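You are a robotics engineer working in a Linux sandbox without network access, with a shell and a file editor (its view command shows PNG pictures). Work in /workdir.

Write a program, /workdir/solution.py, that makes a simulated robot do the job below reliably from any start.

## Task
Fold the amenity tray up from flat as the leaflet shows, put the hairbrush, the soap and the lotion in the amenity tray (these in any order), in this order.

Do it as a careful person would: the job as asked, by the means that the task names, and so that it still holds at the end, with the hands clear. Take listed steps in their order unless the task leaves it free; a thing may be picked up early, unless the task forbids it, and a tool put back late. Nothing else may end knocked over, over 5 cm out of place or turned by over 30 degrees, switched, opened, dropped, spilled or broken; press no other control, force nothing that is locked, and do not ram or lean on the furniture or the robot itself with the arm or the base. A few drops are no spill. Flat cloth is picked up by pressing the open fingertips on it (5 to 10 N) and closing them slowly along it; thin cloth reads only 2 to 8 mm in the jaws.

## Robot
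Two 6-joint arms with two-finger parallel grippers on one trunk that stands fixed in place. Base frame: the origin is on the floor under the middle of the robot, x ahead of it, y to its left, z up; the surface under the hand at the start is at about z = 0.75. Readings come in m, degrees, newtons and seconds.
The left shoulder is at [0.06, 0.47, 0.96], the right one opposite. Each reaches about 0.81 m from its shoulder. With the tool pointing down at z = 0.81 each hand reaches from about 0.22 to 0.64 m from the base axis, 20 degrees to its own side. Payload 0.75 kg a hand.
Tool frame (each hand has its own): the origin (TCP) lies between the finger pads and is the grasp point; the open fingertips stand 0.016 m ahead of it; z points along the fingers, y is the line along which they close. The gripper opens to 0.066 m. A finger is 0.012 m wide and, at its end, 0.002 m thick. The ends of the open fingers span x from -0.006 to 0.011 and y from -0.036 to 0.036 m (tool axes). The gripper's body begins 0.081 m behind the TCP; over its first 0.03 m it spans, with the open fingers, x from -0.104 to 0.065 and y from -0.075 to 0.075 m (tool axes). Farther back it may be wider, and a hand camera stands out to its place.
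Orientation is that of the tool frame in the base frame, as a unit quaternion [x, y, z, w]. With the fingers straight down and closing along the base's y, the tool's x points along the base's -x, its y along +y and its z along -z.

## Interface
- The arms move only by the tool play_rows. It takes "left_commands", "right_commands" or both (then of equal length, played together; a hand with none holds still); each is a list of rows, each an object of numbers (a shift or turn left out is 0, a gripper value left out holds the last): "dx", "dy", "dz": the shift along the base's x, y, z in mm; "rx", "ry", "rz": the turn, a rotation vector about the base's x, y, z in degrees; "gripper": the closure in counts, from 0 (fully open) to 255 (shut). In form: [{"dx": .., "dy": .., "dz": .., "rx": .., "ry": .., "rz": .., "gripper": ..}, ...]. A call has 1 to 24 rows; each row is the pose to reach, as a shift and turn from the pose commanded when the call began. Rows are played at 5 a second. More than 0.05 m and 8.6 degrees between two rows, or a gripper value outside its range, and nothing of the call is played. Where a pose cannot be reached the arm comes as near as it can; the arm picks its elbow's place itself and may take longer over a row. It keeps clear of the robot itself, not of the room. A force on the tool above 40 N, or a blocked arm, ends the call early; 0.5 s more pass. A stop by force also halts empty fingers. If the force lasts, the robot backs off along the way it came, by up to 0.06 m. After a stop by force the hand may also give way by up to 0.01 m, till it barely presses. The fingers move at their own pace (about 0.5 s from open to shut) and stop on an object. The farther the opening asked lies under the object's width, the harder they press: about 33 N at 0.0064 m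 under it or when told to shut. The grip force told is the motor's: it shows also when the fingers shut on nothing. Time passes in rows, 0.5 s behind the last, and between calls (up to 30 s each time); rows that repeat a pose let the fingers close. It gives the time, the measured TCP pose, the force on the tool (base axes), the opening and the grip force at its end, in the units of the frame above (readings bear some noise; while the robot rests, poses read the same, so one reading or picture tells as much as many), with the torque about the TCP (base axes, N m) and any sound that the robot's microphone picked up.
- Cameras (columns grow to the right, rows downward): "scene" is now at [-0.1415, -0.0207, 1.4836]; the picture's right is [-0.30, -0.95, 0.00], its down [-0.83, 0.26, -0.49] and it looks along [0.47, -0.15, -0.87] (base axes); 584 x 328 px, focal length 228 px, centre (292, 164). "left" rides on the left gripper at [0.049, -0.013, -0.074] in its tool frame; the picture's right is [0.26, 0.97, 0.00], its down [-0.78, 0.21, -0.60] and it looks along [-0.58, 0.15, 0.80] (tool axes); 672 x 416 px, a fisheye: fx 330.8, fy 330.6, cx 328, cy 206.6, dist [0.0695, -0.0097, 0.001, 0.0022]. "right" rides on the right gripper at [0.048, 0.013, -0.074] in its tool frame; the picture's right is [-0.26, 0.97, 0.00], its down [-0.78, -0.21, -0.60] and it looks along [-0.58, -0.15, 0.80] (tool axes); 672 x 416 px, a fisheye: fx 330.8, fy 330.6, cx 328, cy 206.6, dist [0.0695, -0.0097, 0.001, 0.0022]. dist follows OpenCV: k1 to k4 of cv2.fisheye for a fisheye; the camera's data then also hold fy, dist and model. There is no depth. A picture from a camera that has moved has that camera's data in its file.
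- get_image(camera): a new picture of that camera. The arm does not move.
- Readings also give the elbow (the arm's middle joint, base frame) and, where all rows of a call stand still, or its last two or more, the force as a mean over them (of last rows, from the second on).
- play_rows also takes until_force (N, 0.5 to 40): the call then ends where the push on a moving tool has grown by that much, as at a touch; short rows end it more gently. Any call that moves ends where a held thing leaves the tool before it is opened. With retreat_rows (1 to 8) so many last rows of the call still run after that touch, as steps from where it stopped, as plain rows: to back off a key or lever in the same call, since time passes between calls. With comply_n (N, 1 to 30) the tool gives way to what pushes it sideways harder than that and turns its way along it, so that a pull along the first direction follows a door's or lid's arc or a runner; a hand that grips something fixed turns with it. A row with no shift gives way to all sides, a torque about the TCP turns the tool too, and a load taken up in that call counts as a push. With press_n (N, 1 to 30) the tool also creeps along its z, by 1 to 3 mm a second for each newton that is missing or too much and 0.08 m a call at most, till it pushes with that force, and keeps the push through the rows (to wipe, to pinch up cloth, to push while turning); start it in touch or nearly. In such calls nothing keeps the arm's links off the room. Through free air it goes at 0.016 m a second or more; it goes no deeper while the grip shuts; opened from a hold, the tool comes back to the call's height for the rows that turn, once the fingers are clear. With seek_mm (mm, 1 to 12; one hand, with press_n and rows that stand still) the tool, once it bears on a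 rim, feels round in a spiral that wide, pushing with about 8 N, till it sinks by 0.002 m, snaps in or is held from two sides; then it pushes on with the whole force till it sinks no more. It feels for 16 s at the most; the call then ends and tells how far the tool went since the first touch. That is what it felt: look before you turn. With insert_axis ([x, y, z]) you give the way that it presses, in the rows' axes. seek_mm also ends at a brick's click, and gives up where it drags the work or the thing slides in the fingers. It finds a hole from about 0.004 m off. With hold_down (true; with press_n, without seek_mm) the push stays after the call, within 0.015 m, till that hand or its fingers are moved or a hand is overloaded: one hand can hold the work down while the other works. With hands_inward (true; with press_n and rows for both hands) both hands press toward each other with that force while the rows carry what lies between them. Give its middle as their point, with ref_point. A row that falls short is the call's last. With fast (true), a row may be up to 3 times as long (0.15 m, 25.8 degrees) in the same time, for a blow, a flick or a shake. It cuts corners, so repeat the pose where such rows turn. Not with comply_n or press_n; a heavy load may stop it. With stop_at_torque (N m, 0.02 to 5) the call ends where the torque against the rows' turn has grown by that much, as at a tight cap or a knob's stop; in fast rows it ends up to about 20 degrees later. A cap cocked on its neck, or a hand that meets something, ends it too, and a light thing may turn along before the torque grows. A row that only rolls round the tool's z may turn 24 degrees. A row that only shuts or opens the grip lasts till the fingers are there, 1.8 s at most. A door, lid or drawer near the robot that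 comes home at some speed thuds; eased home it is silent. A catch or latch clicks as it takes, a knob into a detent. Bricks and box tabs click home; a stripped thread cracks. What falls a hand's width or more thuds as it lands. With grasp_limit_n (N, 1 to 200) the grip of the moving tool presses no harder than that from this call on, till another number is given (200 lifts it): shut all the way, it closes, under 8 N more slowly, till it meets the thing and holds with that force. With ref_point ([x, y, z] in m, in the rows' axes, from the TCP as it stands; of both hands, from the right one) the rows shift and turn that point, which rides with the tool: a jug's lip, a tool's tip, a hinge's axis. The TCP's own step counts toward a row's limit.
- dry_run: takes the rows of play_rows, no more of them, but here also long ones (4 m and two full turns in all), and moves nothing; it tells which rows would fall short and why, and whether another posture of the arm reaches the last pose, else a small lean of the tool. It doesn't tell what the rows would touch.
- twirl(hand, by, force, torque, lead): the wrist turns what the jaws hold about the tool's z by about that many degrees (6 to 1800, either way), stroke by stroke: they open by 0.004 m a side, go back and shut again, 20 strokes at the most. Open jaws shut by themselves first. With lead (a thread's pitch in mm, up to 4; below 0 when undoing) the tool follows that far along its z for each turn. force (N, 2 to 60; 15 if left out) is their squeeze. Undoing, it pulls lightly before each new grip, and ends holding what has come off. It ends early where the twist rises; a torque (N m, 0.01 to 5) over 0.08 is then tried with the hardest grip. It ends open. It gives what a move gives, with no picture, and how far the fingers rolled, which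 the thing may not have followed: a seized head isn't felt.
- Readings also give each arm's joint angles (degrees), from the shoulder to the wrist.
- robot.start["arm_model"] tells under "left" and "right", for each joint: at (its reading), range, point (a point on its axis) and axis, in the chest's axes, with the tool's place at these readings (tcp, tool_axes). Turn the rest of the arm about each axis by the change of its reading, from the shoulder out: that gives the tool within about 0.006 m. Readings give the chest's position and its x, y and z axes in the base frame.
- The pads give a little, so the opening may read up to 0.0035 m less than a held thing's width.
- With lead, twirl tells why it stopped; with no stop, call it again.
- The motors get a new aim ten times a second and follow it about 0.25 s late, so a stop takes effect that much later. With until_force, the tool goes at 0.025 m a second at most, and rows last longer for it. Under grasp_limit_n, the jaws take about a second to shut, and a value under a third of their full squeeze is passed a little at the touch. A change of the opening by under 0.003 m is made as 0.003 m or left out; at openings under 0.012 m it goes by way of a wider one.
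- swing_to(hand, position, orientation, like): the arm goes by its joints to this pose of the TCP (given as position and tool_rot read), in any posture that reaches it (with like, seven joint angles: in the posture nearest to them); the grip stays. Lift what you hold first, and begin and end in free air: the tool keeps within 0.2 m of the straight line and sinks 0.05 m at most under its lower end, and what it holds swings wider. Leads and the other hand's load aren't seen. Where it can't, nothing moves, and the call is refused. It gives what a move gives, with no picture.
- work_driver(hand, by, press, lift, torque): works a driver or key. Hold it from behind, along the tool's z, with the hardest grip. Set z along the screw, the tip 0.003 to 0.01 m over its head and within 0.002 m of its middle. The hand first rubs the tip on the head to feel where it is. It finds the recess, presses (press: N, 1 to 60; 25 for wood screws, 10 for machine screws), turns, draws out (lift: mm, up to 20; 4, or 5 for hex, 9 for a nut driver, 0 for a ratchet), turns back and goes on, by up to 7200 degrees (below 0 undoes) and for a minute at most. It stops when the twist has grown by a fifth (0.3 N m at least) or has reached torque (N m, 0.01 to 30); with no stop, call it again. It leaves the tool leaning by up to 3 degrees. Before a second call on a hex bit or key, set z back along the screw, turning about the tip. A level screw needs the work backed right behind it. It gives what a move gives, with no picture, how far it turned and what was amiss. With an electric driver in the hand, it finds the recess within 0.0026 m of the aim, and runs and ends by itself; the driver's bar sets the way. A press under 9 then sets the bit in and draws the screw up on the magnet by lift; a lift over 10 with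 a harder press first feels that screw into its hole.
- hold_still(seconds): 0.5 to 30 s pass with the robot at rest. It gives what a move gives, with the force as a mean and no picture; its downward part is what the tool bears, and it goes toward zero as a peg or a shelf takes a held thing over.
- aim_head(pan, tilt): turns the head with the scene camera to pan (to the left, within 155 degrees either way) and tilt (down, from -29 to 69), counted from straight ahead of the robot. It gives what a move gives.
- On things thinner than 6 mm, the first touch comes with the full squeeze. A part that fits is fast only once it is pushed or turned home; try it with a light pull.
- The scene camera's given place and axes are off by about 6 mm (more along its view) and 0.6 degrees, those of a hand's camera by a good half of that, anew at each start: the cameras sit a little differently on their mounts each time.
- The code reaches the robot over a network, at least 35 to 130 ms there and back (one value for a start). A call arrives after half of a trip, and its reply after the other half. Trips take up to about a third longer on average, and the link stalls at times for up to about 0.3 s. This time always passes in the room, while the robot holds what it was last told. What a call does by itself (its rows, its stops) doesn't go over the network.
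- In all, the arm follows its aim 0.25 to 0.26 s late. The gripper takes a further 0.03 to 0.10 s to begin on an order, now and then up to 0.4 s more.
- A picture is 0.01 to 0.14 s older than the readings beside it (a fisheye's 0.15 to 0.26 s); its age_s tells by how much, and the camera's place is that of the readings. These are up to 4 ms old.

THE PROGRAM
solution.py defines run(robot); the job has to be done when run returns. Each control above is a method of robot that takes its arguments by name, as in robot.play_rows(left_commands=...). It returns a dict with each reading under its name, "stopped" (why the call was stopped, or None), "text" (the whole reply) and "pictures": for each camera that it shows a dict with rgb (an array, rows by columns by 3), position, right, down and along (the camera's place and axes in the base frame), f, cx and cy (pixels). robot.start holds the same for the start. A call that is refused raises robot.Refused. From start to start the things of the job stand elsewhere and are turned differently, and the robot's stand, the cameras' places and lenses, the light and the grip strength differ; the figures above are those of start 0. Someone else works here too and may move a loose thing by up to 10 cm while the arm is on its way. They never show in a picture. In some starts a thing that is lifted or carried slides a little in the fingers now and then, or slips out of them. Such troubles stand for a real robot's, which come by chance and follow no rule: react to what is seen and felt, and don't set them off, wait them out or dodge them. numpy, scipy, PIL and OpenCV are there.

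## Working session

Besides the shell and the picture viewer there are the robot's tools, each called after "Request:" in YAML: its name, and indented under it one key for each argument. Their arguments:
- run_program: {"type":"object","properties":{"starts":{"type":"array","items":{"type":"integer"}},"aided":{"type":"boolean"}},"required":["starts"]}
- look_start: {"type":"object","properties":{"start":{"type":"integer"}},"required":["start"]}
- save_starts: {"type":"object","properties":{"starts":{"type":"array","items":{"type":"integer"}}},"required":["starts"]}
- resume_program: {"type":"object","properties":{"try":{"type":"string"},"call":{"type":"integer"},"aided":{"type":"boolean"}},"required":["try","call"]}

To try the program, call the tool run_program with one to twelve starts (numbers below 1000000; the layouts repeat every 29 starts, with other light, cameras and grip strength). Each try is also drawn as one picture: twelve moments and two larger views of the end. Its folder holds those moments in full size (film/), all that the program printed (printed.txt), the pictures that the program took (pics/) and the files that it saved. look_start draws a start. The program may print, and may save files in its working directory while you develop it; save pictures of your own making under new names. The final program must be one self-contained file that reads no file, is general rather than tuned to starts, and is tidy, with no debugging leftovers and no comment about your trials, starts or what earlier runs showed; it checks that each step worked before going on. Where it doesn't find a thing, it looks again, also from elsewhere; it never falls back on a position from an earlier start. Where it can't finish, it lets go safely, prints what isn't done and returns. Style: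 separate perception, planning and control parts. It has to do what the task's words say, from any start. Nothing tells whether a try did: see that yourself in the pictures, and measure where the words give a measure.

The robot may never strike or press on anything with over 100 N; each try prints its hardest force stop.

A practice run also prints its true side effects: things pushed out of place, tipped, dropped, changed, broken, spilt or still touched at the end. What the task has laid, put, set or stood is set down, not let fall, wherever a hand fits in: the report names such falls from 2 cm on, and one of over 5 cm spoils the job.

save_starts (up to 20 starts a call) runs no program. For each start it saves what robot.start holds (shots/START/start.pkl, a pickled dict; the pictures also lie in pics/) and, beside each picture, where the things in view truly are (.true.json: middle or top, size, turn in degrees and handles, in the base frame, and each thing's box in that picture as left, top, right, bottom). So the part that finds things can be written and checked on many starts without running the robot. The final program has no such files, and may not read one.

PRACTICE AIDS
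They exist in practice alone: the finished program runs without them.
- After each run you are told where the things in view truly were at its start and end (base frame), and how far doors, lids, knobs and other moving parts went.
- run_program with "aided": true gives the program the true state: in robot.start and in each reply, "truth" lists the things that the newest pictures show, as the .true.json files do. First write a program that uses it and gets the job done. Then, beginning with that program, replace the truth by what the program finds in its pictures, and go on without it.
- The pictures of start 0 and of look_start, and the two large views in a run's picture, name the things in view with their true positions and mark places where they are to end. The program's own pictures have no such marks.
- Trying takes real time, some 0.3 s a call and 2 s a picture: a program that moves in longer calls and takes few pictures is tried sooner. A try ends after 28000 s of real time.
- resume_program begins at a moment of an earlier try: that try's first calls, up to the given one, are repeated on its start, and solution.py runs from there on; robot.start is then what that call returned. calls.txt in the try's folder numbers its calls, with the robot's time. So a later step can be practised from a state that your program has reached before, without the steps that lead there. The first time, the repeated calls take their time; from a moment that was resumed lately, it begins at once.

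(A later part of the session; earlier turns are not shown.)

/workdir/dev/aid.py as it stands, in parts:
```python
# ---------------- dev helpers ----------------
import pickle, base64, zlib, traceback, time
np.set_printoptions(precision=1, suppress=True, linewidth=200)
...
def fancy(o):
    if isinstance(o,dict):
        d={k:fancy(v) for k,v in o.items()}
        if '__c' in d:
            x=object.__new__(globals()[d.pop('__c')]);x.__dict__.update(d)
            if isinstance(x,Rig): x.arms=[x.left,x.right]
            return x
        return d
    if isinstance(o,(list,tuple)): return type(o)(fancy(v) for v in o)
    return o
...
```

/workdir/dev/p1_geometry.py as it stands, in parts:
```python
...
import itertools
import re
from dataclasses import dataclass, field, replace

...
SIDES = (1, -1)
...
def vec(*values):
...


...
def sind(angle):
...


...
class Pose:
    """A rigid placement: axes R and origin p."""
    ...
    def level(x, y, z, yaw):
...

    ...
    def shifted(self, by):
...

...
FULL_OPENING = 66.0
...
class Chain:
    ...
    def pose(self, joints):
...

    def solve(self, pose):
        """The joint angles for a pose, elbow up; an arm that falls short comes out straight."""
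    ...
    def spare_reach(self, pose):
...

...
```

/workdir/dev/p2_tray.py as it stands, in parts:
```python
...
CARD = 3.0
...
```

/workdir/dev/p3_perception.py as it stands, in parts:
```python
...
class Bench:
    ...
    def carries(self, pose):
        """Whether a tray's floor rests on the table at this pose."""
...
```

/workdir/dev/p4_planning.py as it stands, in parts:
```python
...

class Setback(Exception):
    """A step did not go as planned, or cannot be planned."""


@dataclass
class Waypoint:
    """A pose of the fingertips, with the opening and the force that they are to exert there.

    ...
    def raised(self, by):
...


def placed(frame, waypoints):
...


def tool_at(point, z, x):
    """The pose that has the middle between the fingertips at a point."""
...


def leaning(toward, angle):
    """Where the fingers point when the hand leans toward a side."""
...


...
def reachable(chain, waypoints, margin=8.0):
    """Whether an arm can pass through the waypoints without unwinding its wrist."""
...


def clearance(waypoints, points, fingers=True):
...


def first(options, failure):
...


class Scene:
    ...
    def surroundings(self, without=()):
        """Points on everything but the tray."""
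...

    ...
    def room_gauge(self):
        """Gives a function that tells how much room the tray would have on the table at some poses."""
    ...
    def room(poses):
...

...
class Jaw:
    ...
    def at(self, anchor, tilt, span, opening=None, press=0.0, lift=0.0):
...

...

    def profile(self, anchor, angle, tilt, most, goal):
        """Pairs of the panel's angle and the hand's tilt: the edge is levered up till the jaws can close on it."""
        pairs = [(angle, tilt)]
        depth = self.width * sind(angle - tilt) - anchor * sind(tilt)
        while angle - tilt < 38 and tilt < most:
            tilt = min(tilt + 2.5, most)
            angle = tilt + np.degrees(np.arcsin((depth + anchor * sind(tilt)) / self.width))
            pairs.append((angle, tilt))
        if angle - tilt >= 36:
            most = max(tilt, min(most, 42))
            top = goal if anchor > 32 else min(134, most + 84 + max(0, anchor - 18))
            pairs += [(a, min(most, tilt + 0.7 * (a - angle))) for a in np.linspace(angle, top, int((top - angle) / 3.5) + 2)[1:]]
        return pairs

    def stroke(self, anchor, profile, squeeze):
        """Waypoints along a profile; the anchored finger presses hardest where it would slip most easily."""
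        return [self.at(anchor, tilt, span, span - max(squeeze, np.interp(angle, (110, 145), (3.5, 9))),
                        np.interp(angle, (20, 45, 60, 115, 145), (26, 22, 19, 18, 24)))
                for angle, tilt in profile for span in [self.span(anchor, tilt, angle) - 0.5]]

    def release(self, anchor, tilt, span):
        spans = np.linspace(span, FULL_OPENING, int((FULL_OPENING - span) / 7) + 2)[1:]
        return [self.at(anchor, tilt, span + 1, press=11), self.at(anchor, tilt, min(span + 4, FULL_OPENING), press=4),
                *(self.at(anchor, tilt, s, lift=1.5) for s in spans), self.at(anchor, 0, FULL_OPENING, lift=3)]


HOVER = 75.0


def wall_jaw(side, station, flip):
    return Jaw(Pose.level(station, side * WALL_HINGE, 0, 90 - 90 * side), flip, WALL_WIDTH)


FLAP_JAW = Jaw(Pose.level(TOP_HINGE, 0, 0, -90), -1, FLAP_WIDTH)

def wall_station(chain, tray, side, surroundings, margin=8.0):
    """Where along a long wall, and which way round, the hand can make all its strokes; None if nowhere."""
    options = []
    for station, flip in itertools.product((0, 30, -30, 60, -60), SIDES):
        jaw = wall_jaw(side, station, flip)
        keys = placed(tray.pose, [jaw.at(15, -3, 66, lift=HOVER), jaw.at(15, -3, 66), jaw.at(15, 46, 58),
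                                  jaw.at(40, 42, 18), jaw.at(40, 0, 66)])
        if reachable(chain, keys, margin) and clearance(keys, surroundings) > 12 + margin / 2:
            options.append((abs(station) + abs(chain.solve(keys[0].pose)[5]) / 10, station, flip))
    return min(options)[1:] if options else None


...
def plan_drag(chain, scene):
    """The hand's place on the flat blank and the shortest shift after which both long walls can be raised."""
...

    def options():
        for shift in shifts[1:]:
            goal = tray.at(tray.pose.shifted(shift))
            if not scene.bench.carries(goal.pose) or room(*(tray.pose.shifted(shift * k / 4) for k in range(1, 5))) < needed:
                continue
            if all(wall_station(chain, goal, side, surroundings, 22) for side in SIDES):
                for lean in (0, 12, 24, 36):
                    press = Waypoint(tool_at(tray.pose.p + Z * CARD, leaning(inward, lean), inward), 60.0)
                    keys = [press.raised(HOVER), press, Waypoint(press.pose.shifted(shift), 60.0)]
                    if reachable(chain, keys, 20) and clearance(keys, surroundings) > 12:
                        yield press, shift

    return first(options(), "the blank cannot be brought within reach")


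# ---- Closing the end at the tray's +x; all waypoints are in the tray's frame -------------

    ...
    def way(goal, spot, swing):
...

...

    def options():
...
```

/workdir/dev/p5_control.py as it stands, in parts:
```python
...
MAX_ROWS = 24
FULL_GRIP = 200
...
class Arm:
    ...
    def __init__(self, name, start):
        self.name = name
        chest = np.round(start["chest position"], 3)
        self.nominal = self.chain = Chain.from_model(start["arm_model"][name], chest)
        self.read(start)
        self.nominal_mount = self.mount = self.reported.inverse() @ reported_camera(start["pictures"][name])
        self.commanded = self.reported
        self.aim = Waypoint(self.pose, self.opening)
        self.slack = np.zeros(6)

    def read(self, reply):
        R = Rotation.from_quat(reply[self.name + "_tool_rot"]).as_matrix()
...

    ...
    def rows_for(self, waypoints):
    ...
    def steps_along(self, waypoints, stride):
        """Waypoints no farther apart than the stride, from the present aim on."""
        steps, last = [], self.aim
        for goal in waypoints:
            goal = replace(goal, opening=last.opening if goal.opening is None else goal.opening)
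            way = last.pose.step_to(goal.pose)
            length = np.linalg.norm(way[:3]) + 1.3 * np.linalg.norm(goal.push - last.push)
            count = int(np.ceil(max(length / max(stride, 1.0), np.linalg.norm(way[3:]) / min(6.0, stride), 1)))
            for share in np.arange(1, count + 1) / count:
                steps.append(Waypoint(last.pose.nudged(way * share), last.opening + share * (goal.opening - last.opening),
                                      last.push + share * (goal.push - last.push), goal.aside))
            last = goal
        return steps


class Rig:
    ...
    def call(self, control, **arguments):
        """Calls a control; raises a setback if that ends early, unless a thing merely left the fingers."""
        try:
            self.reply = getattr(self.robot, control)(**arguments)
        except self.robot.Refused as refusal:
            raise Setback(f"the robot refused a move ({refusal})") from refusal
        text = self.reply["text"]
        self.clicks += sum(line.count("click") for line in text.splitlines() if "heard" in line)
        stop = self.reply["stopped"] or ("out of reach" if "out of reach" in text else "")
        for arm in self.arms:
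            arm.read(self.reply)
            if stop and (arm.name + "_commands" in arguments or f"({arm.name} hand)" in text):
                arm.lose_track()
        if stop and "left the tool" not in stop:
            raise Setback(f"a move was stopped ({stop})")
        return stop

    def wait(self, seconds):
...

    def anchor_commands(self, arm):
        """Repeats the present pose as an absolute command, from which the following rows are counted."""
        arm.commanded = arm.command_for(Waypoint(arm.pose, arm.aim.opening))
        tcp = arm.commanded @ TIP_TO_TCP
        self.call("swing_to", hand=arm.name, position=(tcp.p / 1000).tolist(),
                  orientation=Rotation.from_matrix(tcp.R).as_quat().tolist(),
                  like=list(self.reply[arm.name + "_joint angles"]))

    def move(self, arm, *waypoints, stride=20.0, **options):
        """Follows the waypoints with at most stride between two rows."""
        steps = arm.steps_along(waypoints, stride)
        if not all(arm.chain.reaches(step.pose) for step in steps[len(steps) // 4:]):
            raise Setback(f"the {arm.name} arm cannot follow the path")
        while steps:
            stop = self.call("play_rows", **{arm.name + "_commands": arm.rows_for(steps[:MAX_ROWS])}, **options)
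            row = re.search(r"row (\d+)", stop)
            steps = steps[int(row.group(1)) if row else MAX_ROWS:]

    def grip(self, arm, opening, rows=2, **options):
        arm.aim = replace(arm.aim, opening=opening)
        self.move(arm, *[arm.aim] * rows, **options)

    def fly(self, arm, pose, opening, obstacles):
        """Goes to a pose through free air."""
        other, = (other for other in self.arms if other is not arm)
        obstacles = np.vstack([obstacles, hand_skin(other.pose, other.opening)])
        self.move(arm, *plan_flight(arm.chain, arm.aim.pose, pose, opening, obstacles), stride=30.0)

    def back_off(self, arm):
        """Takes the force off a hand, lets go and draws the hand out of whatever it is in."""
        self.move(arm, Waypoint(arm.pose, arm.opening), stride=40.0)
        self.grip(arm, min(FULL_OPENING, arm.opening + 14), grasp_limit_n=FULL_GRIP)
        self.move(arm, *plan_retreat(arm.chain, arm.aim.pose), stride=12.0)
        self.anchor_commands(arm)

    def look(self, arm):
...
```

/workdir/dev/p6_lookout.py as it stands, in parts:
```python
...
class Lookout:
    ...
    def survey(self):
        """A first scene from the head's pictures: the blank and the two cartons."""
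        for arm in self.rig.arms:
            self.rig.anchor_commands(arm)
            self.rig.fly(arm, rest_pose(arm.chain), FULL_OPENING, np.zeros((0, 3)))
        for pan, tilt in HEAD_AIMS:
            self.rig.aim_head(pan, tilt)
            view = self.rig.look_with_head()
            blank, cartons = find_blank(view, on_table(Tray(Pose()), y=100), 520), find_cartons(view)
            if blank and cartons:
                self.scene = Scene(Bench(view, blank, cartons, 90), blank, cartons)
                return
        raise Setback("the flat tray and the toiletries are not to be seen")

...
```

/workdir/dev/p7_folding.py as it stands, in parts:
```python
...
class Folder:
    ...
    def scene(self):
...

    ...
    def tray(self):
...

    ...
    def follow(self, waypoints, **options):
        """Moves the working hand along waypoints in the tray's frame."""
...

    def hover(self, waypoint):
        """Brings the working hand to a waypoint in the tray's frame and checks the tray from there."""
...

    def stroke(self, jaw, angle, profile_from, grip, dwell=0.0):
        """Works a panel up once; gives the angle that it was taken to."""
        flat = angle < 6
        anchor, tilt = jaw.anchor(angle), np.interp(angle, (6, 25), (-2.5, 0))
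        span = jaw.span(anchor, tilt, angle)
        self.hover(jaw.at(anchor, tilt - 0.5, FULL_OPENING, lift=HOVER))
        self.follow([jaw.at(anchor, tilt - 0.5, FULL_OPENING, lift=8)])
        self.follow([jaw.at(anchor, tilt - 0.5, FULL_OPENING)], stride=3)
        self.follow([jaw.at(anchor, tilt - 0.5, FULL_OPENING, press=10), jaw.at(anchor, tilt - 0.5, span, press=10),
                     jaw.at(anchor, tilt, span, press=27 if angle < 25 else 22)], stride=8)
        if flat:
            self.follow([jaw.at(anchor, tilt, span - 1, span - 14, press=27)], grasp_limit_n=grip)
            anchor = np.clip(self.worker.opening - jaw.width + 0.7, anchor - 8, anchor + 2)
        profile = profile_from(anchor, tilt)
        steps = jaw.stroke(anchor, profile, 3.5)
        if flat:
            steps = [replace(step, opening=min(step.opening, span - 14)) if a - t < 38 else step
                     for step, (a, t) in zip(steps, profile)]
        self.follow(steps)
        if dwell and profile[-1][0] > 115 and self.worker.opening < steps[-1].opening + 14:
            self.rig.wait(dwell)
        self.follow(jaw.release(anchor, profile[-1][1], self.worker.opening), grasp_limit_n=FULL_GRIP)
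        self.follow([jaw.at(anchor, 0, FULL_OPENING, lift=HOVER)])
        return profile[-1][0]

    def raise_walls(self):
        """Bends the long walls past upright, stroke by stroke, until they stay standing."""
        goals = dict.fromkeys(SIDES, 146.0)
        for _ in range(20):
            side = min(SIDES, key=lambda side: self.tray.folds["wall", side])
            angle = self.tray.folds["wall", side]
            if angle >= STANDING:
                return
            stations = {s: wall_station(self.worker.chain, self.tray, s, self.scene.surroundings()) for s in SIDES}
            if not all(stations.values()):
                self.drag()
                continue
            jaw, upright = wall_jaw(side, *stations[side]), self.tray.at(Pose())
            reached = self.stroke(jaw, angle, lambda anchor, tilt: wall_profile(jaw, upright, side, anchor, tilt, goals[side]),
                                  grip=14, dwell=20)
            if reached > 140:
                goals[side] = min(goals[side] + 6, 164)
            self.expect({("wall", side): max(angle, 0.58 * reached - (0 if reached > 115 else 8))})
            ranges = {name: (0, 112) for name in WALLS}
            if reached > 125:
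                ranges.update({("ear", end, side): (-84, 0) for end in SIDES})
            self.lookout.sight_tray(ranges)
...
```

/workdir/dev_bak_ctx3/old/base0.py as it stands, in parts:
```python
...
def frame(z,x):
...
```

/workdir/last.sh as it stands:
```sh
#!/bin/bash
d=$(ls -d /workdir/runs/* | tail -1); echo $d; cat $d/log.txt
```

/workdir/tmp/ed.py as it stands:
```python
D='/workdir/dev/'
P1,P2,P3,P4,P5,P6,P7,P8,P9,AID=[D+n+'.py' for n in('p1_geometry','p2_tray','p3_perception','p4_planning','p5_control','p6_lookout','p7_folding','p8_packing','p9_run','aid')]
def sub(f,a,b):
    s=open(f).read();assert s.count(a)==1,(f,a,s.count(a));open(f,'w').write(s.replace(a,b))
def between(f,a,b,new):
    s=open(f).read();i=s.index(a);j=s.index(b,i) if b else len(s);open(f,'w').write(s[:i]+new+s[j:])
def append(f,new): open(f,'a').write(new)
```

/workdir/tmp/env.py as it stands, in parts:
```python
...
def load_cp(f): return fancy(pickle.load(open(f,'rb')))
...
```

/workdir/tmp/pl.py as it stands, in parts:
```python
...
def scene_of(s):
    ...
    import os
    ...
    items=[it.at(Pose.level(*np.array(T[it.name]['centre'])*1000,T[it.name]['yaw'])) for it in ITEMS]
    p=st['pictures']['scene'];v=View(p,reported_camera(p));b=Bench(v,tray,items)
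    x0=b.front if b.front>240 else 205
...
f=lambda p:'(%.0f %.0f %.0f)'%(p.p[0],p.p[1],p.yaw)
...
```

Request:
resume_program:
  try: "runs/058_start0"
  call: 83
  aided: true

```text
start 0: the program ran to its end; ended at 454 s after 153 calls; force stops 0; side effects: amenity is still touched; picture: runs/062_start0/film.png
truly, at the start (base frame, m): amenity tray middle [0.47, 0.234, 0.751], turned -136.0 degrees; hairbrush middle [0.452, -0.265, 0.768], turned 112.0 degrees; amenity tray inside top [0.473, 0.231, 0.753], turned -136.0 degrees; soap middle [0.39, -0.333, 0.769], turned 112.0 degrees; lotion middle [0.357, -0.25, 0.795], turned 112.0 degrees; amenity tray right front ear middle [0.327, 0.208, 0.751], turned to 0.0 degrees (shut 90.0, open 0.0); amenity tray right outer wall middle [0.382, 0.148, 0.751], turned to 0.0 degrees (shut 90.0, open 0.0); amenity tray right wall top middle [0.363, 0.129, 0.751], turned to -0.0 degrees (shut 90.0, open 0.0); amenity tray right inner wall middle [0.344, 0.111, 0.751], turned to -0.0 degrees (shut 90.0, open 0.0); amenity tray front wall middle [0.412, 0.293, 0.751], turned to -0.0 degrees (shut 90.0, open 0.0); amenity tray right back ear middle [0.441, 0.091, 0.751], turned to -0.0 degrees (shut 90.0, open 0.0); amenity tray back wall middle [0.528, 0.174, 0.751], turned to -0.0 degrees (shut 90.0, open 0.0); toiletries board middle [0.408, -0.283, 0.754], turned 112.0 degrees; amenity tray left front ear middle [0.499, 0.377, 0.751], turned to -0.0 degrees (shut 90.0, open 0.0); amenity tray left outer wall middle [0.558, 0.319, 0.751], turned to 0.0 degrees (shut 90.0, open 0.0); folding leaflet middle [0.635, -0.217, 0.883], turned -89.0 degrees
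truly, at the end (base frame, m): amenity tray middle [0.42, 0.248, 0.775], turned -129.0 degrees; hairbrush middle [0.452, -0.265, 0.768], turned 112.0 degrees; amenity tray inside top [0.423, 0.245, 0.775], turned -129.0 degrees; soap middle [0.39, -0.333, 0.769], turned 112.0 degrees; lotion middle [0.357, -0.25, 0.795], turned 112.0 degrees; amenity tray back wall middle [0.482, 0.197, 0.754], turned to 13.6 degrees (shut 90.0, open 0.0); amenity tray left back ear middle [0.557, 0.292, 0.754], turned to 1.3 degrees (shut 90.0, open 0.0); amenity tray left outer wall middle [0.497, 0.343, 0.774], turned to 0.8 degrees (shut 90.0, open 0.0); amenity tray left wall top middle [0.514, 0.364, 0.774], turned to -0.1 degrees (shut 90.0, open 0.0); amenity tray front wall middle [0.363, 0.294, 0.81], turned to 24.7 degrees (shut 90.0, open 0.0); amenity tray left inner wall middle [0.531, 0.385, 0.774], turned to -0.1 degrees (shut 90.0, open 0.0); amenity tray right back ear middle [0.406, 0.104, 0.756], turned to 0.5 degrees (shut 90.0, open 0.0); amenity tray left front ear middle [0.439, 0.388, 0.808], turned to -0.6 degrees (shut 90.0, open 0.0); amenity tray right outer wall middle [0.343, 0.152, 0.776], turned to 0.3 degrees (shut 90.0, open 0.0); left desk drawer middle [0.466, 0.285, 0.628], slid to 0.0 (shut 0.0, open 0.36); amenity tray right wall top middle [0.326, 0.131, 0.776], turned to 0.0 degrees (shut 90.0, open 0.0)
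truly, parts that move: amenity tray right front ear turns from 90 (shut) to 0 (open) degrees: 0 at the start, -0.5 to 0.2 on the way, -0.5 at the end; amenity tray right outer wall turns from 90 (shut) to 0 (open) degrees: 0 at the start, -0.2 to 1 on the way, 0.3 at the end; amenity tray right wall top turns from 90 (shut) to 0 (open) degrees: -0 at the start, -0 to 0.1 on the way, 0 at the end; amenity tray right inner wall turns from 90 (shut) to 0 (open) degrees: -0 at the start, -0 to 0.1 on the way, 0 at the end; amenity tray front wall turns from 90 (shut) to 0 (open) degrees: -0 at the start, -0 to 53.4 on the way, 24.7 at the end; amenity tray right back ear turns from 90 (shut) to 0 (open) degrees: -0 at the start, -0 to 0.6 on the way, 0.5 at the end; amenity tray back wall turns from 90 (shut) to 0 (open) degrees: -0 at the start, -0 to 25 on the way, 13.6 at the end; amenity tray left front ear turns from 90 (shut) to 0 (open) degrees: -0 at the start, -0.6 to -0 on the way, -0.6 at the end
```

```bash
cd /workdir && ./last.sh | cut -c1-170 | head -90
```

```text
/workdir/runs/062_start0
#86 confirm 0.000 err [-1.2 -0.2] -0.1
  #89 tip -0,79,2 e -0,4,1 F -0,7,34 w 62.3/63 G 0 W 0,0 slid 1,0 
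  #90 tip -0,78,2 e -0,2,1 F -2,8,33 w 58.2/49 G 12 W 0,0 slid 1,0 
  #91 tip 0,77,9 e 0,0,1 F -1,3,24 w 57.5/49 G 12 W 15,0 slid 1,0 
  #92 tip -0,71,14 e -0,-3,-1 F -1,-0,22 w 47.7/49 G 0 W 6,0 slid 1,1 
  #93 tip -0,67,19 e -0,-2,-1 F -1,1,19 w 47.3/49 G 0 W 6,0 slid 1,1 
  #94 tip -0,66,21 e -0,-1,-1 F -0,3,18 w 47.2/49 G 0 W 6,0 slid 1,1 
#96 stroke at [ 0. 59.] from 0.0 to 58.3
#102 sight 0.000 err [-0.5 -0.4] -0.1 T [449.9 251.2 44.3] W 6,-0 |  W 5,-2
#105 confirm 0.000 err [-0.7  0.5] -0.1
  #108 tip 0,-76,2 e 0,-0,0 F 0,-3,24 w 63.3/63 G 1 W 6,-0 slid 1,-1 
  #109 tip 0,-76,2 e 0,-0,0 F 0,-1,27 w 62.7/49 G 12 W 6,0 slid 1,-1 
  #110 tip 0,-75,9 e 0,-0,1 F 1,-4,22 w 61.7/49 G 11 W 6,17 slid 1,-1 
  #111 tip -0,-67,13 e -0,4,-2 F 1,1,23 w 47.3/49 G 0 W 6,8 slid 1,-2 
  #112 tip -0,-65,20 e -0,1,-1 F 2,-5,11 w 48.4/49 G 0 W 6,8 slid 1,-2 
  #113 tip -0,-62,22 e -0,1,-1 F 1,-2,17 w 48.2/49 G 0 W 6,8 slid 1,-1 
#115 stroke at [  0. -59.] from -1.8 to 60.7
#121 sight 0.000 err [ 0. -0.] -0.1 T [446.9 250.1 46.2] W 6,8 |  W 5,6
#124 confirm 0.000 err [-0.8 -0.2] -0.2
  #127 tip -1,78,2 e -1,2,1 F 0,7,31 w 61.6/62 G 0 W 6,8 slid 1,1 
  #128 tip -0,77,2 e -0,2,0 F -1,7,36 w 59.5/48 G 12 W 6,8 slid 1,1 
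  #129 tip -1,76,9 e -1,0,1 F -1,4,27 w 58.7/48 G 13 W 21,8 slid 1,1 
  #130 tip -1,75,16 e -1,3,1 F -0,8,24 w 52.8/48 G 10 W 38,8 slid 1,1 
  #131 tip -1,72,20 e -1,4,0 F -2,8,19 w 49.1/48 G 7 W 53,8 slid 1,-0 
  #132 stopped in row 3 (left hand): the held thing left the tool; the commanded pose is now the measured one >> stopped in row 3 (left hand): the held thing left the too
  #132 tip -0,68,22 e 0,0,0 F 0,-1,3 w 47.2/47 G 0 W 26,8 slid 1,-7 
#134 stroke at [ 0. 59.] from 5.4 to 65.1
#140 sight 0.000 err [-0.6 -0.5] -0.0 T [463.7 239.4 45.9] W 26,8 |  W 29,6
#143 confirm 0.000 err [-1.3 -0.3] -0.0
#153 sight 0.000 err [-0.6  0.2] 0.0 T [425.8 260.2 46.0] W 26,8 |  W 29,6
#156 confirm 0.000 err [-1.3 -0.4] 0.3
  #159 tip 1,-79,3 e 1,-3,1 F 1,-4,16 w 61.7/62 G 0 W 26,8 slid 1,0 
  #160 tip 0,-76,9 e 0,-2,1 F 1,-8,12 w 57.7/57 G 0 W 26,10 slid 1,0 
  #161 tip -0,-71,15 e -0,-1,0 F 1,-7,12 w 53.2/55 G 0 W 26,10 slid 1,1 
  #162 tip -0,-64,21 e -0,1,1 F -1,-1,11 w 51.0/51 G 0 W 26,10 slid 1,3 
  #163 tip -0,-62,23 e -0,0,1 F -0,-0,16 w 50.5/50 G 0 W 26,10 slid 1,3 
#165 stroke at [  0. -59.] from 6.4 to 68.7
#171 sight 0.000 err [-0.9  0.1] -0.2 T [425.4 257.2 47.6] W 26,10 |  W 30,9
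#174 confirm 0.000 err [-0.6 -0.8] 0.4
  #177 tip 30,-79,3 e 0,-4,1 F 1,-4,17 w 61.7/62 G 0 W 26,10 slid 1,1 
  #178 tip 30,-76,9 e 0,-2,1 F 1,-6,14 w 57.7/57 G 0 W 26,16 slid 1,1 
  #179 tip 30,-70,15 e -0,-0,0 F 2,-6,10 w 52.4/54 G 0 W 26,9 slid 1,2 
  #180 tip 29,-65,21 e -1,-1,1 F 1,-4,8 w 50.0/50 G 0 W 26,9 slid 0,2 
  #181 tip 30,-64,23 e -0,-1,1 F 1,1,17 w 49.7/49 G 0 W 26,9 slid 0,2 
#183 stroke at [ 30. -59.] from 8.7 to 71.0
#189 sight 0.000 err [-0.6  0.2] -0.0 T [425.7 253.6 49.1] W 25,10 |  W 30,10
#192 confirm 0.000 err [-1.2 -1.7] 0.8
  #195 tip 31,-78,3 e 1,-3,1 F 1,-4,17 w 61.7/62 G 0 W 25,10 slid 1,2 
  #196 tip 30,-76,9 e 0,-2,1 F 1,-5,15 w 57.7/57 G 0 W 25,18 slid 1,1 
  #197 tip 30,-71,16 e 0,-2,0 F 2,-7,11 w 53.2/54 G 0 W 25,9 slid 1,1 
  #198 tip 30,-65,21 e -0,-1,0 F 1,-4,9 w 48.9/50 G 0 W 25,9 slid 1,2 
  #199 tip 30,-63,23 e -0,-1,1 F 0,-2,14 w 48.4/48 G 0 W 25,9 slid 1,2 
#201 stroke at [ 30. -59.] from 9.9 to 72.2
#207 sight 0.000 err [-0.6  0.3] -0.0 T [424.4 254.1 49.0] W 25,9 |  W 30,8
#210 confirm 0.000 err [-0.  -0.8] 0.6
  #213 tip 30,-79,3 e 0,-4,1 F 1,-4,17 w 61.5/62 G 0 W 25,9 slid 0,1 
  #214 tip 30,-77,9 e 0,-3,1 F 2,-7,14 w 57.5/57 G 0 W 25,9 slid -0,1 
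  #215 tip 30,-71,15 e -0,-1,0 F 1,-7,10 w 53.1/54 G 0 W 25,9 slid -0,2 
  #216 tip 29,-64,21 e -1,0,0 F -1,-3,8 w 48.7/51 G 0 W 25,9 slid -1,3 
  #217 tip 30,-62,22 e -0,-0,0 F 1,0,16 w 48.4/49 G 0 W 25,9 slid -1,3 
#219 stroke at [ 30. -59.] from 8.1 to 70.4
#225 sight 0.000 err [-1.   0.2] 0.1 T [425.5 251.1 50.7] W 25,10 |  W 29,8
#228 confirm 0.000 err [ 0.  -1.2] 0.8
  #231 tip 30,-77,3 e 0,-2,1 F 2,-4,18 w 62.2/62 G 0 W 25,10 slid 0,1 
  #232 tip 30,-75,9 e 0,-1,1 F 1,-5,15 w 58.0/57 G 8 W 25,25 slid 0,1 
  #233 tip 29,-69,15 e -1,1,-0 F 2,-5,12 w 53.2/54 G 0 W 25,11 slid -1,6 
  #234 tip 29,-64,21 e -1,0,0 F 1,-4,8 w 49.0/51 G 0 W 25,11 slid -1,5 
  #235 tip 30,-61,22 e -0,1,0 F 0,-0,15 w 48.7/49 G 0 W 25,11 slid -1,6 
  #236 left hand out of reach, approached as far as the arm can: row 7 (row 7: the arm can't take that pose from this posture; short by 0.004 m and 2.0 degrees) >> 
#236 !! stroke a move was stopped (out of reach)
solution.py", line 1832, in limited
    return st(*a,**k)
  File "solution.py", line 1793, in g
    try: r=f(*a,**k)
           ~^^^^^^^^
  File "solution.py", line 1675, in stroke
    self.follow(jaw.release(anchor, profile[-1][1], self.worker.opening), grasp_limit_n=FULL_GRIP)
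    ~~~~~~~~~~~^^^^^^^^^^^^^^^^^^^^^^^^^^^^^^^^^^^^^^^^^^^^^^^^^^^^^^^^^^^^^^^^^^^^^^^^^^^^^^^^^^^
  File "solution.py", line 1822, in follow
    if not VERBOSE[0] or len(ws)<=VERBOSE[0]: _follow(s,ws,**k);return VERBOSE[0] and s.worker.aim.push.any() and detail(s)
                                              ~~~~~~~^^^^^^^^^^
  File "solution.py", line 1634, in follow
    self.rig.move(self.worker, *placed(self.tray.pose, waypoints), **options)
    ~~~~~~~~~~~~~^^^^^^^^^^^^^^^^^^^^^^^^^^^^^^^^^^^^^^^^^^^^^^^^^^^^^^^^^^^^
  File "solution.py", line 1451, in move
    stop = self.call("play_rows", **{arm.name + "_commands": arm.rows_for(steps[:MAX_ROWS])}, **options)
  File "solution.py", line 1431, in call
    raise Setback(f"a move was stopped ({stop})")
<run_path>.Setback: a move was stopped (out of reach)
```

```bash
cd /workdir && grep -l "left the tool" runs/*/log.txt | tr '\n' ' '; for d in 049 050 051 052 053 054; do grep -H -B1 -A1 "left the tool" runs/${d}_*/log.txt | cut -c1-200 | head -6; done; ls dev/old | tr '\n' ' '; sed -n 166,228p dev/prim.py | cut -c1-260
```

```text
runs/023_start22/log.txt runs/024_start22/log.txt runs/027_start22/log.txt runs/036_start22/log.txt runs/047_start22/log.txt runs/062_start0/log.txt aid.py base0.py cal0.py p1_geometry.py p2_tray.py p3_perception.py p5_control.py x1.py x10.py x11.py x12.py x13.py x14.py x15.py x16.py x17.py x18.py x19.py x2.py x20.py x21.py x22.py x23.py x24.py x25.py x26.py x27.py x28.py x29.py x3.py x30.py x31.py x32.py x33.py x34.py x4.py x5.py x6.py x7.py x8.py x9.py def end_all(rig,tray):
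    L,R=rig.left,rig.right;T=TT(tray).pose
    rig.travel(L,tool(T,vec(130,0,130),-Z,-X),40)
    hold(rig,T,-45);status(rig,tray,'held',R)
    for side in SIDES: ear(rig,tray,side,flip=-side,wall=89,top=146)
    checkpoint(rig,tray=tray)
def flap_point(o,t,i,s):
    d=lambda a:vec(cosd(a),0,sind(a));a=o+t+i;n=vec(sind(a),0,-cosd(a))
    return vec(98.3,0,1.5)+48*d(o)+6.9*d(o+t)+s*d(a)+1.5*n,n
ROLL=[(10,0,50,17,45,0,1.5),(25,0,42,14,45,0,1.5),(45,0,38,13,45,0,1.5),(65,0,37,12,42,4,1.5),(80,0,36,12,38,12,1.5),(90,0,38,12,34,20,2),(90,15,52,12,30,26,5),(90,30,52,12,28,26,5),(90,45,52,13,26,27,5),(90,60,52,14,25,27,5),(90,75,52,16,23,26,4),(90,90,58,21
def roll_way(T,o,t,i,s,psi,w,f):
    P,n=flap_point(o,t,i,s);lead=np.interp(o+t+i,[160,200],[2,0]);P=P+lead*vec(cosd(psi),0,-sind(psi))
    return Waypoint(rollpose(T,P[0],P[2],psi,w),w,T.R@(-n*f*(1,1,1) if o+t+i<200 else vec(0,0,-f)))
def iron(rig,tray,secs=8):
    L=rig.left;T=TT(tray).pose
    rig.travel(L,rollpose(T,215,80,45,0),0)
    rig.move(L,rollpose(T,215,6,45,0),rollpose(T,185,6,45,0))
    for x,z,fx,fz in [(165,24,0,0),(154,37,-1,0),(140,59,-1,0),(122,70,-2,0),(102,68,-2,-1),(86,58,-3,-4),(77,49,-3,-10),(73,44,-5,-18),(70,38,-6,-24)]:
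        rig.move(L,Waypoint(rollpose(T,x,z,45,0),0,T.R@vec(fx,0,fz)),stride=7)
        if x<110: status(rig,tray,str((x,z)),L)
    rig.take(rig.robot.hold_still(seconds=secs))
    rig.move(L,rollpose(T,72,45,45,0),rollpose(T,90,75,45,0),rollpose(T,115,100,45,0),stride=12);status(rig,tray,'off',L)

def flap(rig,tray,sq,N,phimax,lim,phi0=-2,phi1=-1,r=53.5):
    L=rig.left;T=TT(tray).pose;J=Jaw(L,T,X*146.3,X,Y);dA=10
    W=lambda phi,w,cmd,hh=0:Waypoint(J.pose(dA,phi,w,hh),cmd,-J.N*Z)
    def rep(tag):
        t=TT(tray);A,B=J.tips();s=(T.inverse()@t.pose).p[0];say(f'  {tag} ang',t.folds['outer',1],t.folds['top',1],t.folds['inner',1],'A',A-(s,0),'B',B-(s,0),f'w {L.opening:.1f} G',rig.reply['left_grasp_force'],f'N {J.N:.0f} F',J.T.R.T@L.force,'slid',s)
    say('try',sq,N,phimax,lim)
    rig.travel(L,J.pose(dA,phi0,66,30),66);rig.move(L,W(phi0,66,66,8));rig.move(L,W(phi0,66,66),stride=3);J.N=20;rig.move(L,W(phi0,66,66),stride=10)
    w=r+dA-1;rig.move(L,W(phi0,w,w));J.N=N;rig.move(L,W(phi1,w,w),stride=8);rig.move(L,W(phi1,w-1,w-sq),grasp_limit_n=lim);rep('shut')
    dA=L.opening-r+0.7;cmd=w-sq;e=-dA*sind(phi1);pts=[];p=phi1
    while p<phimax:
        p+=2.5;a=p+np.degrees(np.arcsin((e+dA*sind(p))/r));pts.append((a,p))
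    for i in range(0,len(pts),3):
        rows=[]
        for a,p in pts[i:i+3]:
            J.N=np.interp(p,[14,30],[N,24]);w=contact_w(dA,p,a,r)-0.5;rows.append(W(p,w,cmd))
        rig.move(L,*rows);rep(f'th {a:.0f} phi {p:.0f} w {w:.1f}')
    J.N=14;rig.move(L,W(p,L.opening+1,L.opening+1),stride=30,grasp_limit_n=200);J.N=0;rig.move(L,W(p,66,66,2),W(0,66,66,3),W(0,66,66,30));rep('off')

def Apose(T,x,z,psi,w):
    return rollpose(T,x-w*cosd(psi),z+w*sind(psi),psi,w)
def pass1(rig,tray):
    L=rig.left;T=TT(tray).pose
    W=lambda x,z,psi,fx=0,fz=0,w=50:Waypoint(Apose(T,x,z,psi,w),w,T.R@vec(fx,0,fz))
    rig.travel(L,W(215,60,55).pose,50);rig.move(L,W(215,10,55));rig.move(L,W(212,2.5,55),stride=4);status(rig,tray,'down',L)
    rig.move(L,W(190,2.5,55),stride=6);status(rig,tray,'under',L)
    for a,r,psi in((12,88,55),(28,78,52),(45,71,48),(65,68,42),(88,68,36)):
        rig.move(L,W(98.3+r*cosd(a),1.5+r*sind(a),psi,-1.5*sind(a),1.5*cosd(a)),stride=7);status(rig,tray,f'a {a}',L)
    for a,r,f in((15,19,6),(35,19.5,7),(55,19.5,7),(75,19,7),(95,19,7)):
        rig.move(L,W(98.3-r*sind(a),49.5+r*cosd(a),32,-f*cosd(a),-f*sind(a)),stride=5);status(rig,tray,f't {a}',L)
    rig.take(rig.robot.hold_still(seconds=6))
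    rig.move(L,W(86,64,32),W(105,72,35),W(135,66,40),W(160,55,40),stride=10);status(rig,tray,'off',L)
    rig.move(L,W(200,70,40),W(200,110,40));snap(rig,'left');status(rig,tray,'up',L)
def pass2(rig,tray):
    L=rig.left;T=TT(tray).pose
    W=lambda x,z,psi,w,sq=0,fx=0,fz=0:Waypoint(rollpose(T,x,z,psi,w),max(0,w-sq),T.R@vec(fx,0,fz))
    rig.travel(L,W(130,110,30,46).pose,46);rig.move(L,W(122,78,30,46))
    for r in((84,72,30,48,0,-2,0),(57,57,28,49,0,-2,-2),(55,38,20,48,0,0,-3),(60,23,10,41,1,0,-3),(68,14,3,32,1.5,0,-1),(73,11.5,0,27,2,0,0),(75,11.5,0,25,5,0,1),(78,12,0,22,8,0,2),(83,12,0,17,9,0,2),(88,12,0,12,9,0,2)):
        rig.move(L,W(*r),stride=6);status(rig,tray,str(r)+str(rig.reply['left_grasp_force']),L)
    rig.grip(L,0);status(rig,tray,'shut',L);say(rig.reply['left_grasp_force']);checkpoint(rig,tray=tray)
    rig.grip(L,30);status(rig,tray,'open',L);rig.move(L,L.aim.pose.shifted(Z*80));snap(rig,'left');status(rig,tray,'up',L)
```

```bash
cd /workdir && cat > tmp/a.py <<'EOF'
exec(open('/workdir/tmp/env.py').read())
d=load_cp('runs/058_start0/cp83.pkl');L=d['rig'].left
T=Pose.level(425.5,251.1,750,50.7)
print(L.chain.limits.T)
for flip in SIDES:
  jaw=wall_jaw(-1,30,flip)
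  for w in placed(T,[jaw.at(15,-3,66),jaw.at(15,20,58),jaw.at(15,35,58),jaw.at(15,46,58),jaw.at(15,46,66,lift=1.5),jaw.at(40,42,18)]): print(flip,L.chain.solve(w.pose),L.chain.spare_reach(w.pose))
EOF
python3 tmp/a.py; tail -3 runs/062_start0/calls.txt | cut -c1-300; ls runs/062_start0
```

```text
[[-175. -104.    2. -175. -105. -175.]
 [ 175.   70.  178.  175.  126.  175.]]
1 [29.9 47.3 73.6 -2.7 63.1 75.4] 85.5177581289272
1 [ 27.8  33.7 101.2   7.2  26.8  65.4] 174.5790444720662
1 [ 26.   30.  114.4  74.4   8.6  -2.6] 226.42920007311506
1 [ 24.6  30.2 122.  144.1  20.3 -73.3] 258.692107787331
1 [ 24.7  29.7 121.5 142.7  19.4 -71.7] 256.45206076082087
1 [ 23.3  28.6 127.9 144.   20.4 -75.1] 284.5555129441785
-1 [  30.6   47.1   74.    -2.6   62.9 -103.9] 86.6113168382069
-1 [  28.6   33.5  101.5    6.7   26.6 -113.3] 175.89889793112383
-1 [  27.    29.8  114.7   75.6    8.  -183.1] 227.92993920529568
-1 [ 25.6  30.  122.4 146.4  20.2 105.1] 260.3328214051818
-1 [ 25.8  29.5 121.9 145.1  19.3 106.6] 258.08221575159774
-1 [ 24.4  28.5 128.3 146.4  20.4 103.4] 286.3288724634611
234 451.0 s play_rows
235 452.2 s play_rows
236 454.3 s play_rows
calls.txt
film
film.png
log.txt
pics
printed.txt
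solution.py
views.pkl
```

```bash
cd /workdir && cat > tmp/e.py <<'EOF'
exec(open('/workdir/tmp/ed.py').read())
between(P4,"    def profile(self","HOVER = 75.0",'''    def profile(self, anchor, angle, tilt, most, goal):
        """Pairs of the panel's angle and the hand's tilt: the edge is levered up till the jaws can close on it."""
        pairs = [(angle, tilt)]
        depth = self.width * sind(angle - tilt) - anchor * sind(tilt)
        while angle - tilt < CLOSING + 4 and tilt < most:
            tilt = min(tilt + 2.5, most)
            angle = tilt + np.degrees(np.arcsin((depth + anchor * sind(tilt)) / self.width))
            pairs.append((angle, tilt))
        if angle - tilt >= CLOSING:
            most = max(tilt, min(most, 42))
            top = goal if anchor > 32 else min(134, most + 84 + max(0, anchor - 18))
            pairs += [(a, min(most, tilt + 0.7 * max(0, a - max(angle, tilt + 55))))
                      for a in np.linspace(angle, top, int((top - angle) / 3.5) + 2)[1:]]
        return pairs

    def stroke(self, anchor, profile, squeeze):
        """Waypoints along a profile; the anchored finger presses hardest where it would slip most easily."""
        angles, tilts = np.transpose(profile)
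        spans = vec(*(self.span(anchor, tilt, angle) - 0.5 for angle, tilt in profile))
        squeezes = np.where(angles - tilts < CLOSING, squeeze, np.interp(angles, (110, 145), (3.5, 9)))
        presses = np.interp(angles, (20, 45, 60, 115, 145), (26, 22, 19, 18, 24))
        return [self.at(anchor, *values) for values in zip(tilts, spans, np.minimum.accumulate(spans - squeezes), presses)]

    def release(self, anchor, profile):
        """Waypoints that let the panel spring back while the card is still held down, and then draw the hand out."""
        back = [(angle, tilt) for angle, tilt in profile[::-3] if angle - tilt > CLOSING + 10] or profile[-1:]
        spans = [min(FULL_OPENING, self.span(anchor, tilt, angle) + 2) for angle, tilt in back]
        tilt = back[-1][1]
        return [*(self.at(anchor, tilt, span, press=8) for (_, tilt), span in zip(back, spans)),
                self.at(anchor, tilt, FULL_OPENING, press=4), self.at(anchor, tilt, FULL_OPENING, lift=15),
                self.at(anchor, 0, FULL_OPENING, lift=HOVER)]


''')
sub(P4,"@dataclass\nclass Jaw:",'CLOSING = 36.0  # From this angle between a panel and the jaws on, closing them folds it.\n\n\n@dataclass\nclass Jaw:')
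sub(P4,'''jaw.at(15, -3, 66), jaw.at(15, 46, 58),
                                  jaw.at(40, 42, 18), jaw.at(40, 0, 66)])''','''*(jaw.at(15, tilt, 62) for tilt in (-3, 20, 28, 34, 40, 46)),
                                  *(jaw.at(40, tilt, 66 - tilt) for tilt in (42, 34, 27, 20, 0))])''')
between(P4,"    def options():\n        for shift in shifts[1:]","# ---- Closing the end",'''    def options():
        for margin, shift in itertools.product((22, 14), shifts[1:]):
            goal = tray.at(tray.pose.shifted(shift))
            if not scene.bench.carries(goal.pose) or room(*(tray.pose.shifted(shift * k / 4) for k in range(1, 5))) < needed:
                continue
            if all(wall_station(chain, goal, side, surroundings, margin) for side in SIDES):
                for lean in (0, 12, 24, 36):
                    press = Waypoint(tool_at(tray.pose.p + Z * CARD, leaning(inward, lean), inward), 60.0)
                    keys = [press.raised(HOVER), press, Waypoint(press.pose.shifted(shift), 60.0)]
                    if reachable(chain, keys, 20) and clearance(keys, surroundings) > 12:
                        yield press, shift

    return first(options(), "the blank cannot be brought within reach")


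''')
sub(P4,"class Setback(Exception):\n    \"\"\"A step did not go as planned, or cannot be planned.\"\"\"\n",'''class Setback(Exception):
    """A step did not go as planned, or cannot be planned."""


class Slip(Setback):
    """What the fingers held has left them."""
''')
# control
sub(P5,"        self.slack = np.zeros(6)\n","        self.slack = np.zeros(6)\n        self.adrift = True\n")
sub(P5,"        self.aim = Waypoint(self.pose, self.opening)\n\n    def rows_for","        self.aim = Waypoint(self.pose, self.opening)\n        self.adrift = True\n\n    def rows_for")
sub(P5,"            count = int(np.ceil(max(length / max(stride, 1.0), np.linalg.norm(way[3:]) / min(6.0, stride), 1)))\n",
"""            swing = np.abs(self.chain.solve(goal.pose) - self.chain.solve(last.pose)).max()
            count = int(np.ceil(max(length / stride, np.linalg.norm(way[3:]) / min(6.0, stride), min(swing, 160) / 9, 1)))
""")
sub(P5,'"""Calls a control; raises a setback if that ends early, unless a thing merely left the fingers."""','"""Calls a control; raises a setback if that ends early."""')
sub(P5,'''        if stop and "left the tool" not in stop:
            raise Setback(f"a move was stopped ({stop})")
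        return stop
''','''        if stop:
            raise (Slip if "left the tool" in stop else Setback)(f"a move was stopped ({stop})")
''')
sub(P5,'''                  like=list(self.reply[arm.name + "_joint angles"]))
''','''                  like=list(self.reply[arm.name + "_joint angles"]))
        arm.adrift = False
''')
between(P5,"        while steps:","    def grip(",'''        for start in range(0, len(steps), MAX_ROWS):
            self.call("play_rows", **{arm.name + "_commands": arm.rows_for(steps[start:start + MAX_ROWS])}, **options)

''')
sub(P5,'''        other, = (other''','''        if arm.adrift:
            self.anchor_commands(arm)
        other, = (other''')
sub(P5,"stride=12.0)\n        self.anchor_commands(arm)\n","stride=12.0)\n")
sub(P6,"            self.rig.anchor_commands(arm)\n","")
sub(P1,"import re\n","")
sub(AID,"import pickle, base64","import re, pickle, base64")
sub(AID,"            if isinstance(x,Rig): x.arms=[x.left,x.right]\n","            if isinstance(x,Rig): x.arms=[x.left,x.right]\n            if isinstance(x,Arm): x.__dict__.setdefault('adrift',False)\n")
between(P7,"    def stroke(self","    def raise_walls",'''    def stroke(self, jaw, angle, profile_from, grip, dwell=0.0):
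        """Works a panel up once; gives the angle that it was taken to."""
        anchor, tilt = jaw.anchor(angle), np.interp(angle, (10, 25), (-2.5, 0))
        span, by_friction = jaw.span(anchor, tilt, angle), angle < CLOSING - 4
        landing = jaw.at(anchor, tilt - 0.5, FULL_OPENING)
        self.hover(landing.raised(HOVER))
        self.follow([landing.raised(8)])
        self.follow([landing], stride=3)
        self.follow([replace(landing, push=-10 * Z), jaw.at(anchor, tilt - 0.5, span, press=10),
                     jaw.at(anchor, tilt, span, press=27 if by_friction else 20)], stride=8)
        if by_friction:
            self.follow([jaw.at(anchor, tilt, span - 1, span - 13, press=27)], grasp_limit_n=grip)
            anchor += np.clip(self.worker.opening + 0.7 - span, -8, 2)
            felt = self.worker.pose.p - self.tray.pose(jaw.at(anchor, tilt, self.worker.opening).pose.p)
            across = self.tray.pose.R @ jaw.frame.R[:, 1]
            self.scene.tray = self.tray.at(self.tray.pose.shifted(across * np.clip(felt @ across, -4, 4)))
        profile = profile_from(anchor, tilt)
        steps = jaw.stroke(anchor, profile, 12.0 if by_friction else 3.5)
        try:
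            self.follow(steps)
            if dwell and profile[-1][0] > 115 and self.worker.opening < steps[-1].opening + 14:
                self.rig.wait(dwell)
            self.follow(jaw.release(anchor, profile), grasp_limit_n=FULL_GRIP)
        except Slip:
            self.rig.back_off(self.worker)
        return profile[-1][0]

''')
sub(P7,"grip=14, dwell=20","grip=14 if angle < 5 else 10, dwell=20")
EOF
python3 tmp/e.py; cat > tmp/a.py <<'EOF'
exec(open('/workdir/tmp/pl.py').read().split("if __name__")[0])
for s in map(int,sys.argv[1:]):
    L,R,sc=scene_of(s);t0=time.time();txt=f'{s} x0 {sc.bench.front:.0f} {f(sc.tray.pose)}'
    try:
        st=[wall_station(L.chain,sc.tray,k,sc.surroundings()) for k in SIDES]
        if not all(st):
            pr,sh=plan_drag(L.chain,sc);txt+=f' drag {sh[:2]}';sc.tray=sc.tray.at(sc.tray.pose.shifted(sh))
            txt+=' m22' if all(wall_station(L.chain,sc.tray,k,sc.surroundings(),22) for k in SIDES) else ' m14'
    except Setback as e: txt+=' FAIL '+str(e)
    print(txt,'%.0fs'%(time.time()-t0),flush=True)
EOF
(python3 tmp/a.py $(seq 0 14) > tmp/o1 &  python3 tmp/a.py $(seq 15 28) > tmp/o2; wait); cat tmp/o1 tmp/o2
```

```text
Traceback (most recent call last):
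  File "/workdir/tmp/a.py", line 3, in <module>
    L,R,sc=scene_of(s);t0=time.time();txt=f'{s} x0 {sc.bench.front:.0f} {f(sc.tray.pose)}'
           ~~~~~~~~^^^
  File "<string>", line 8, in scene_of
TypeError: Bench.__init__() missing 1 required positional argument: 'headroom'
Traceback (most recent call last):
  File "/workdir/tmp/a.py", line 3, in <module>
    L,R,sc=scene_of(s);t0=time.time();txt=f'{s} x0 {sc.bench.front:.0f} {f(sc.tray.pose)}'
           ~~~~~~~~^^^
  File "<string>", line 8, in scene_of
TypeError: Bench.__init__() missing 1 required positional argument: 'headroom'
```

```bash
cd /workdir && sed -i 's/b=Bench(v,tray,items)/b=Bench(v,tray,items,0)/' tmp/pl.py; (python3 tmp/a.py $(seq 0 14) > tmp/o1 &  python3 tmp/a.py $(seq 15 28) > tmp/o2; wait); cat tmp/o1 tmp/o2
```

```text
0 x0 292 (470 234 -136) drag [-20.  40.] m22 0s
1 x0 277 (473 91 79) drag [-80.  60.] m22 1s
2 x0 217 (399 109 -56) 0s
3 x0 283 (457 166 156) 0s
4 x0 230 (341 205 -141) 0s
5 x0 221 (326 117 -100) drag [60. 20.] m22 1s
6 x0 239 (439 111 -41) 0s
7 x0 382 (505 67 96) drag [-60. 120.] m22 1s
8 x0 211 (350 288 -91) drag [40.  0.] m22 1s
9 x0 342 (525 177 -84) drag [-60.  60.] m22 0s
10 x0 273 (435 53 86) drag [ 20. 220.] m22 3s
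11 x0 218 (324 33 -127) FAIL the blank cannot be brought within reach 3s
12 x0 339 (489 83 -82) drag [-80.  20.] m22 1s
13 x0 335 (521 185 14) drag [-40.  40.] m22 0s
14 x0 381 (557 207 -120) drag [-80. 180.] m22 1s
15 x0 334 (552 193 84) drag [-120.   20.] m22 1s
16 x0 219 (399 246 67) 0s
17 x0 211 (396 113 65) drag [-20.  20.] m14 3s
18 x0 347 (529 222 -86) drag [-60.  40.] m22 1s
19 x0 322 (511 139 82) drag [-100.   40.] m22 1s
20 x0 367 (487 126 -75) drag [-40.  20.] m22 0s
21 x0 330 (550 228 22) drag [-60.  40.] m22 1s
22 x0 216 (337 13 85) drag [ 40. 120.] m22 1s
23 x0 206 (445 144 -90) drag [-40.   0.] m22 0s
24 x0 296 (463 127 79) drag [-60.  40.] m22 0s
25 x0 318 (543 230 -110) drag [-140.  -20.] m22 1s
26 x0 211 (353 73 38) drag [  0. 240.] m22 2s
27 x0 215 (310 128 117) drag [40. 20.] m22 1s
28 x0 280 (442 222 82) 0s
```

```bash
cd /workdir && cat > tmp/b.py <<'EOF'
exec(open('/workdir/tmp/pl.py').read().split("if __name__")[0])
for s in map(int,sys.argv[1:]):
  L,R,sc=scene_of(s);room=sc.room_gauge();su=sc.surroundings();t=sc.tray;print(s,room(t.pose))
  for x in range(560,319,-20):
    row=''
    for y in range(440,19,-20):
        g=t.at(Pose(t.pose.R,(x,y,750)));m=[m for m in(8,14,22) if all(wall_station(L.chain,g,k,su,m) for k in SIDES)]
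        row+=('%2d'%max(m) if m else ' .')+(' ' if room(g.pose)>14 else 'x')
    print(x,row)
EOF
python3 tmp/b.py 11 17
```

```text
11 1.494052633576534
560  .x .x .x .x .x .x .x .x .x .x .x .x .x .x .x .x .x .x .x .x .x .x
540  .x .x .x .x .x .x .x .x .x .x .x .x .x .x .x .x .x .x .x .x .x .x
520  .x .x .x .x .x .x .x .x .x .x .x .x .x .x .x .x .x .x .x .x .x .x
500  .x .x .x .x .x .x .x .x .x .x .x .x .x .x .x .x .x .x .x .x .x .x
480  .x .x .x .x .x .x .x .x .x .x .x .x .x .x .x .x .x .x .x .x .x .x
460 14x 8x 8x 8x .x .x .x .x .x .x .x .x .x .x .x .x .x .x .x .x .x .x
440 14 14x14x 8x 8x .x .x .x .x .x .x .x .x .x .x .x .x .x .x .x .x .x
420 22 14 14 14  8  8  .  .  .  .  .  .  .  .  .  .  .  .  .  .  .  .x
400 22 22 14 14 14  8  8  .  .  .  .  .  .  .  .  .  .  .  .  .  .  . 
380 22 22 22 14 14 14  8  8  .  .  .  .  .  .  .  .  .  .  .  .  .  . 
360 22x22x22x14x14x 8x 8x .x .x .x .x .x .x .x .x .x .x .x .x .x .x .x
340 22x22x14x14x14x 8x 8x .x .x .x .x .x .x .x .x .x .x .x .x .x .x .x
320 14x .x 8x 8x .x 8x .x .x .x .x .x .x .x .x .x .x .x .x .x .x .x .x
17 32.54695658914655
560  .x .x .x .x .x .x .x .x .x .x .x .x .x .x .x .x .x .x .x .x .x .x
540  .x .x .x .x .x .x .x .x .x .x .x .x .x .x .x .x .x .x .x .x .x .x
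520  .x .x .x .x .x .x .x .x .x .x .x .x .x .x .x .x .x .x .x .x .x .x
500  .x .x .x .x .x .x .x .x .x .x .x .x .x .x .x .x .x .x .x .x .x .x
480  .x .x .x .x .x .x .x .x .x .x .x .x .x .x .x .x .x .x .x .x .x .x
460  .  .x .x .x .x .x .x .x .x .x .x .x .x .x .x .x .x .x .x .x .x .x
440  .  .  .  .  .  .  .  .  .  .  .  8  .  .  .  .  .  .x .x .x .x .x
420  8  8  .  .  .  .  .  .  .  .  8  8 14  8  .  .  .  .x .x .x .x .x
400 14 14  8  8  .  .  .  .  .  .  8 14 14 14  8  .  .  .  .x .x .x .x
380 14 14  8  8  .  .  .  .  .  8  8 14 14 22 14 14  8  .  .x .x .x .x
360 14x14  8  .x .  .  .x .  .  .x 8  8 14x14 14 14x14  8  .x .x .x .x
340  .x .x .x .x .x .x .x .x .x .x .x .x .x .x .x .x .x .x .x .x .x .x
320  .x .x .x .x .x .x .x .x .x .x .x .x .x .x .x .x .x .x .x .x .x .x
```

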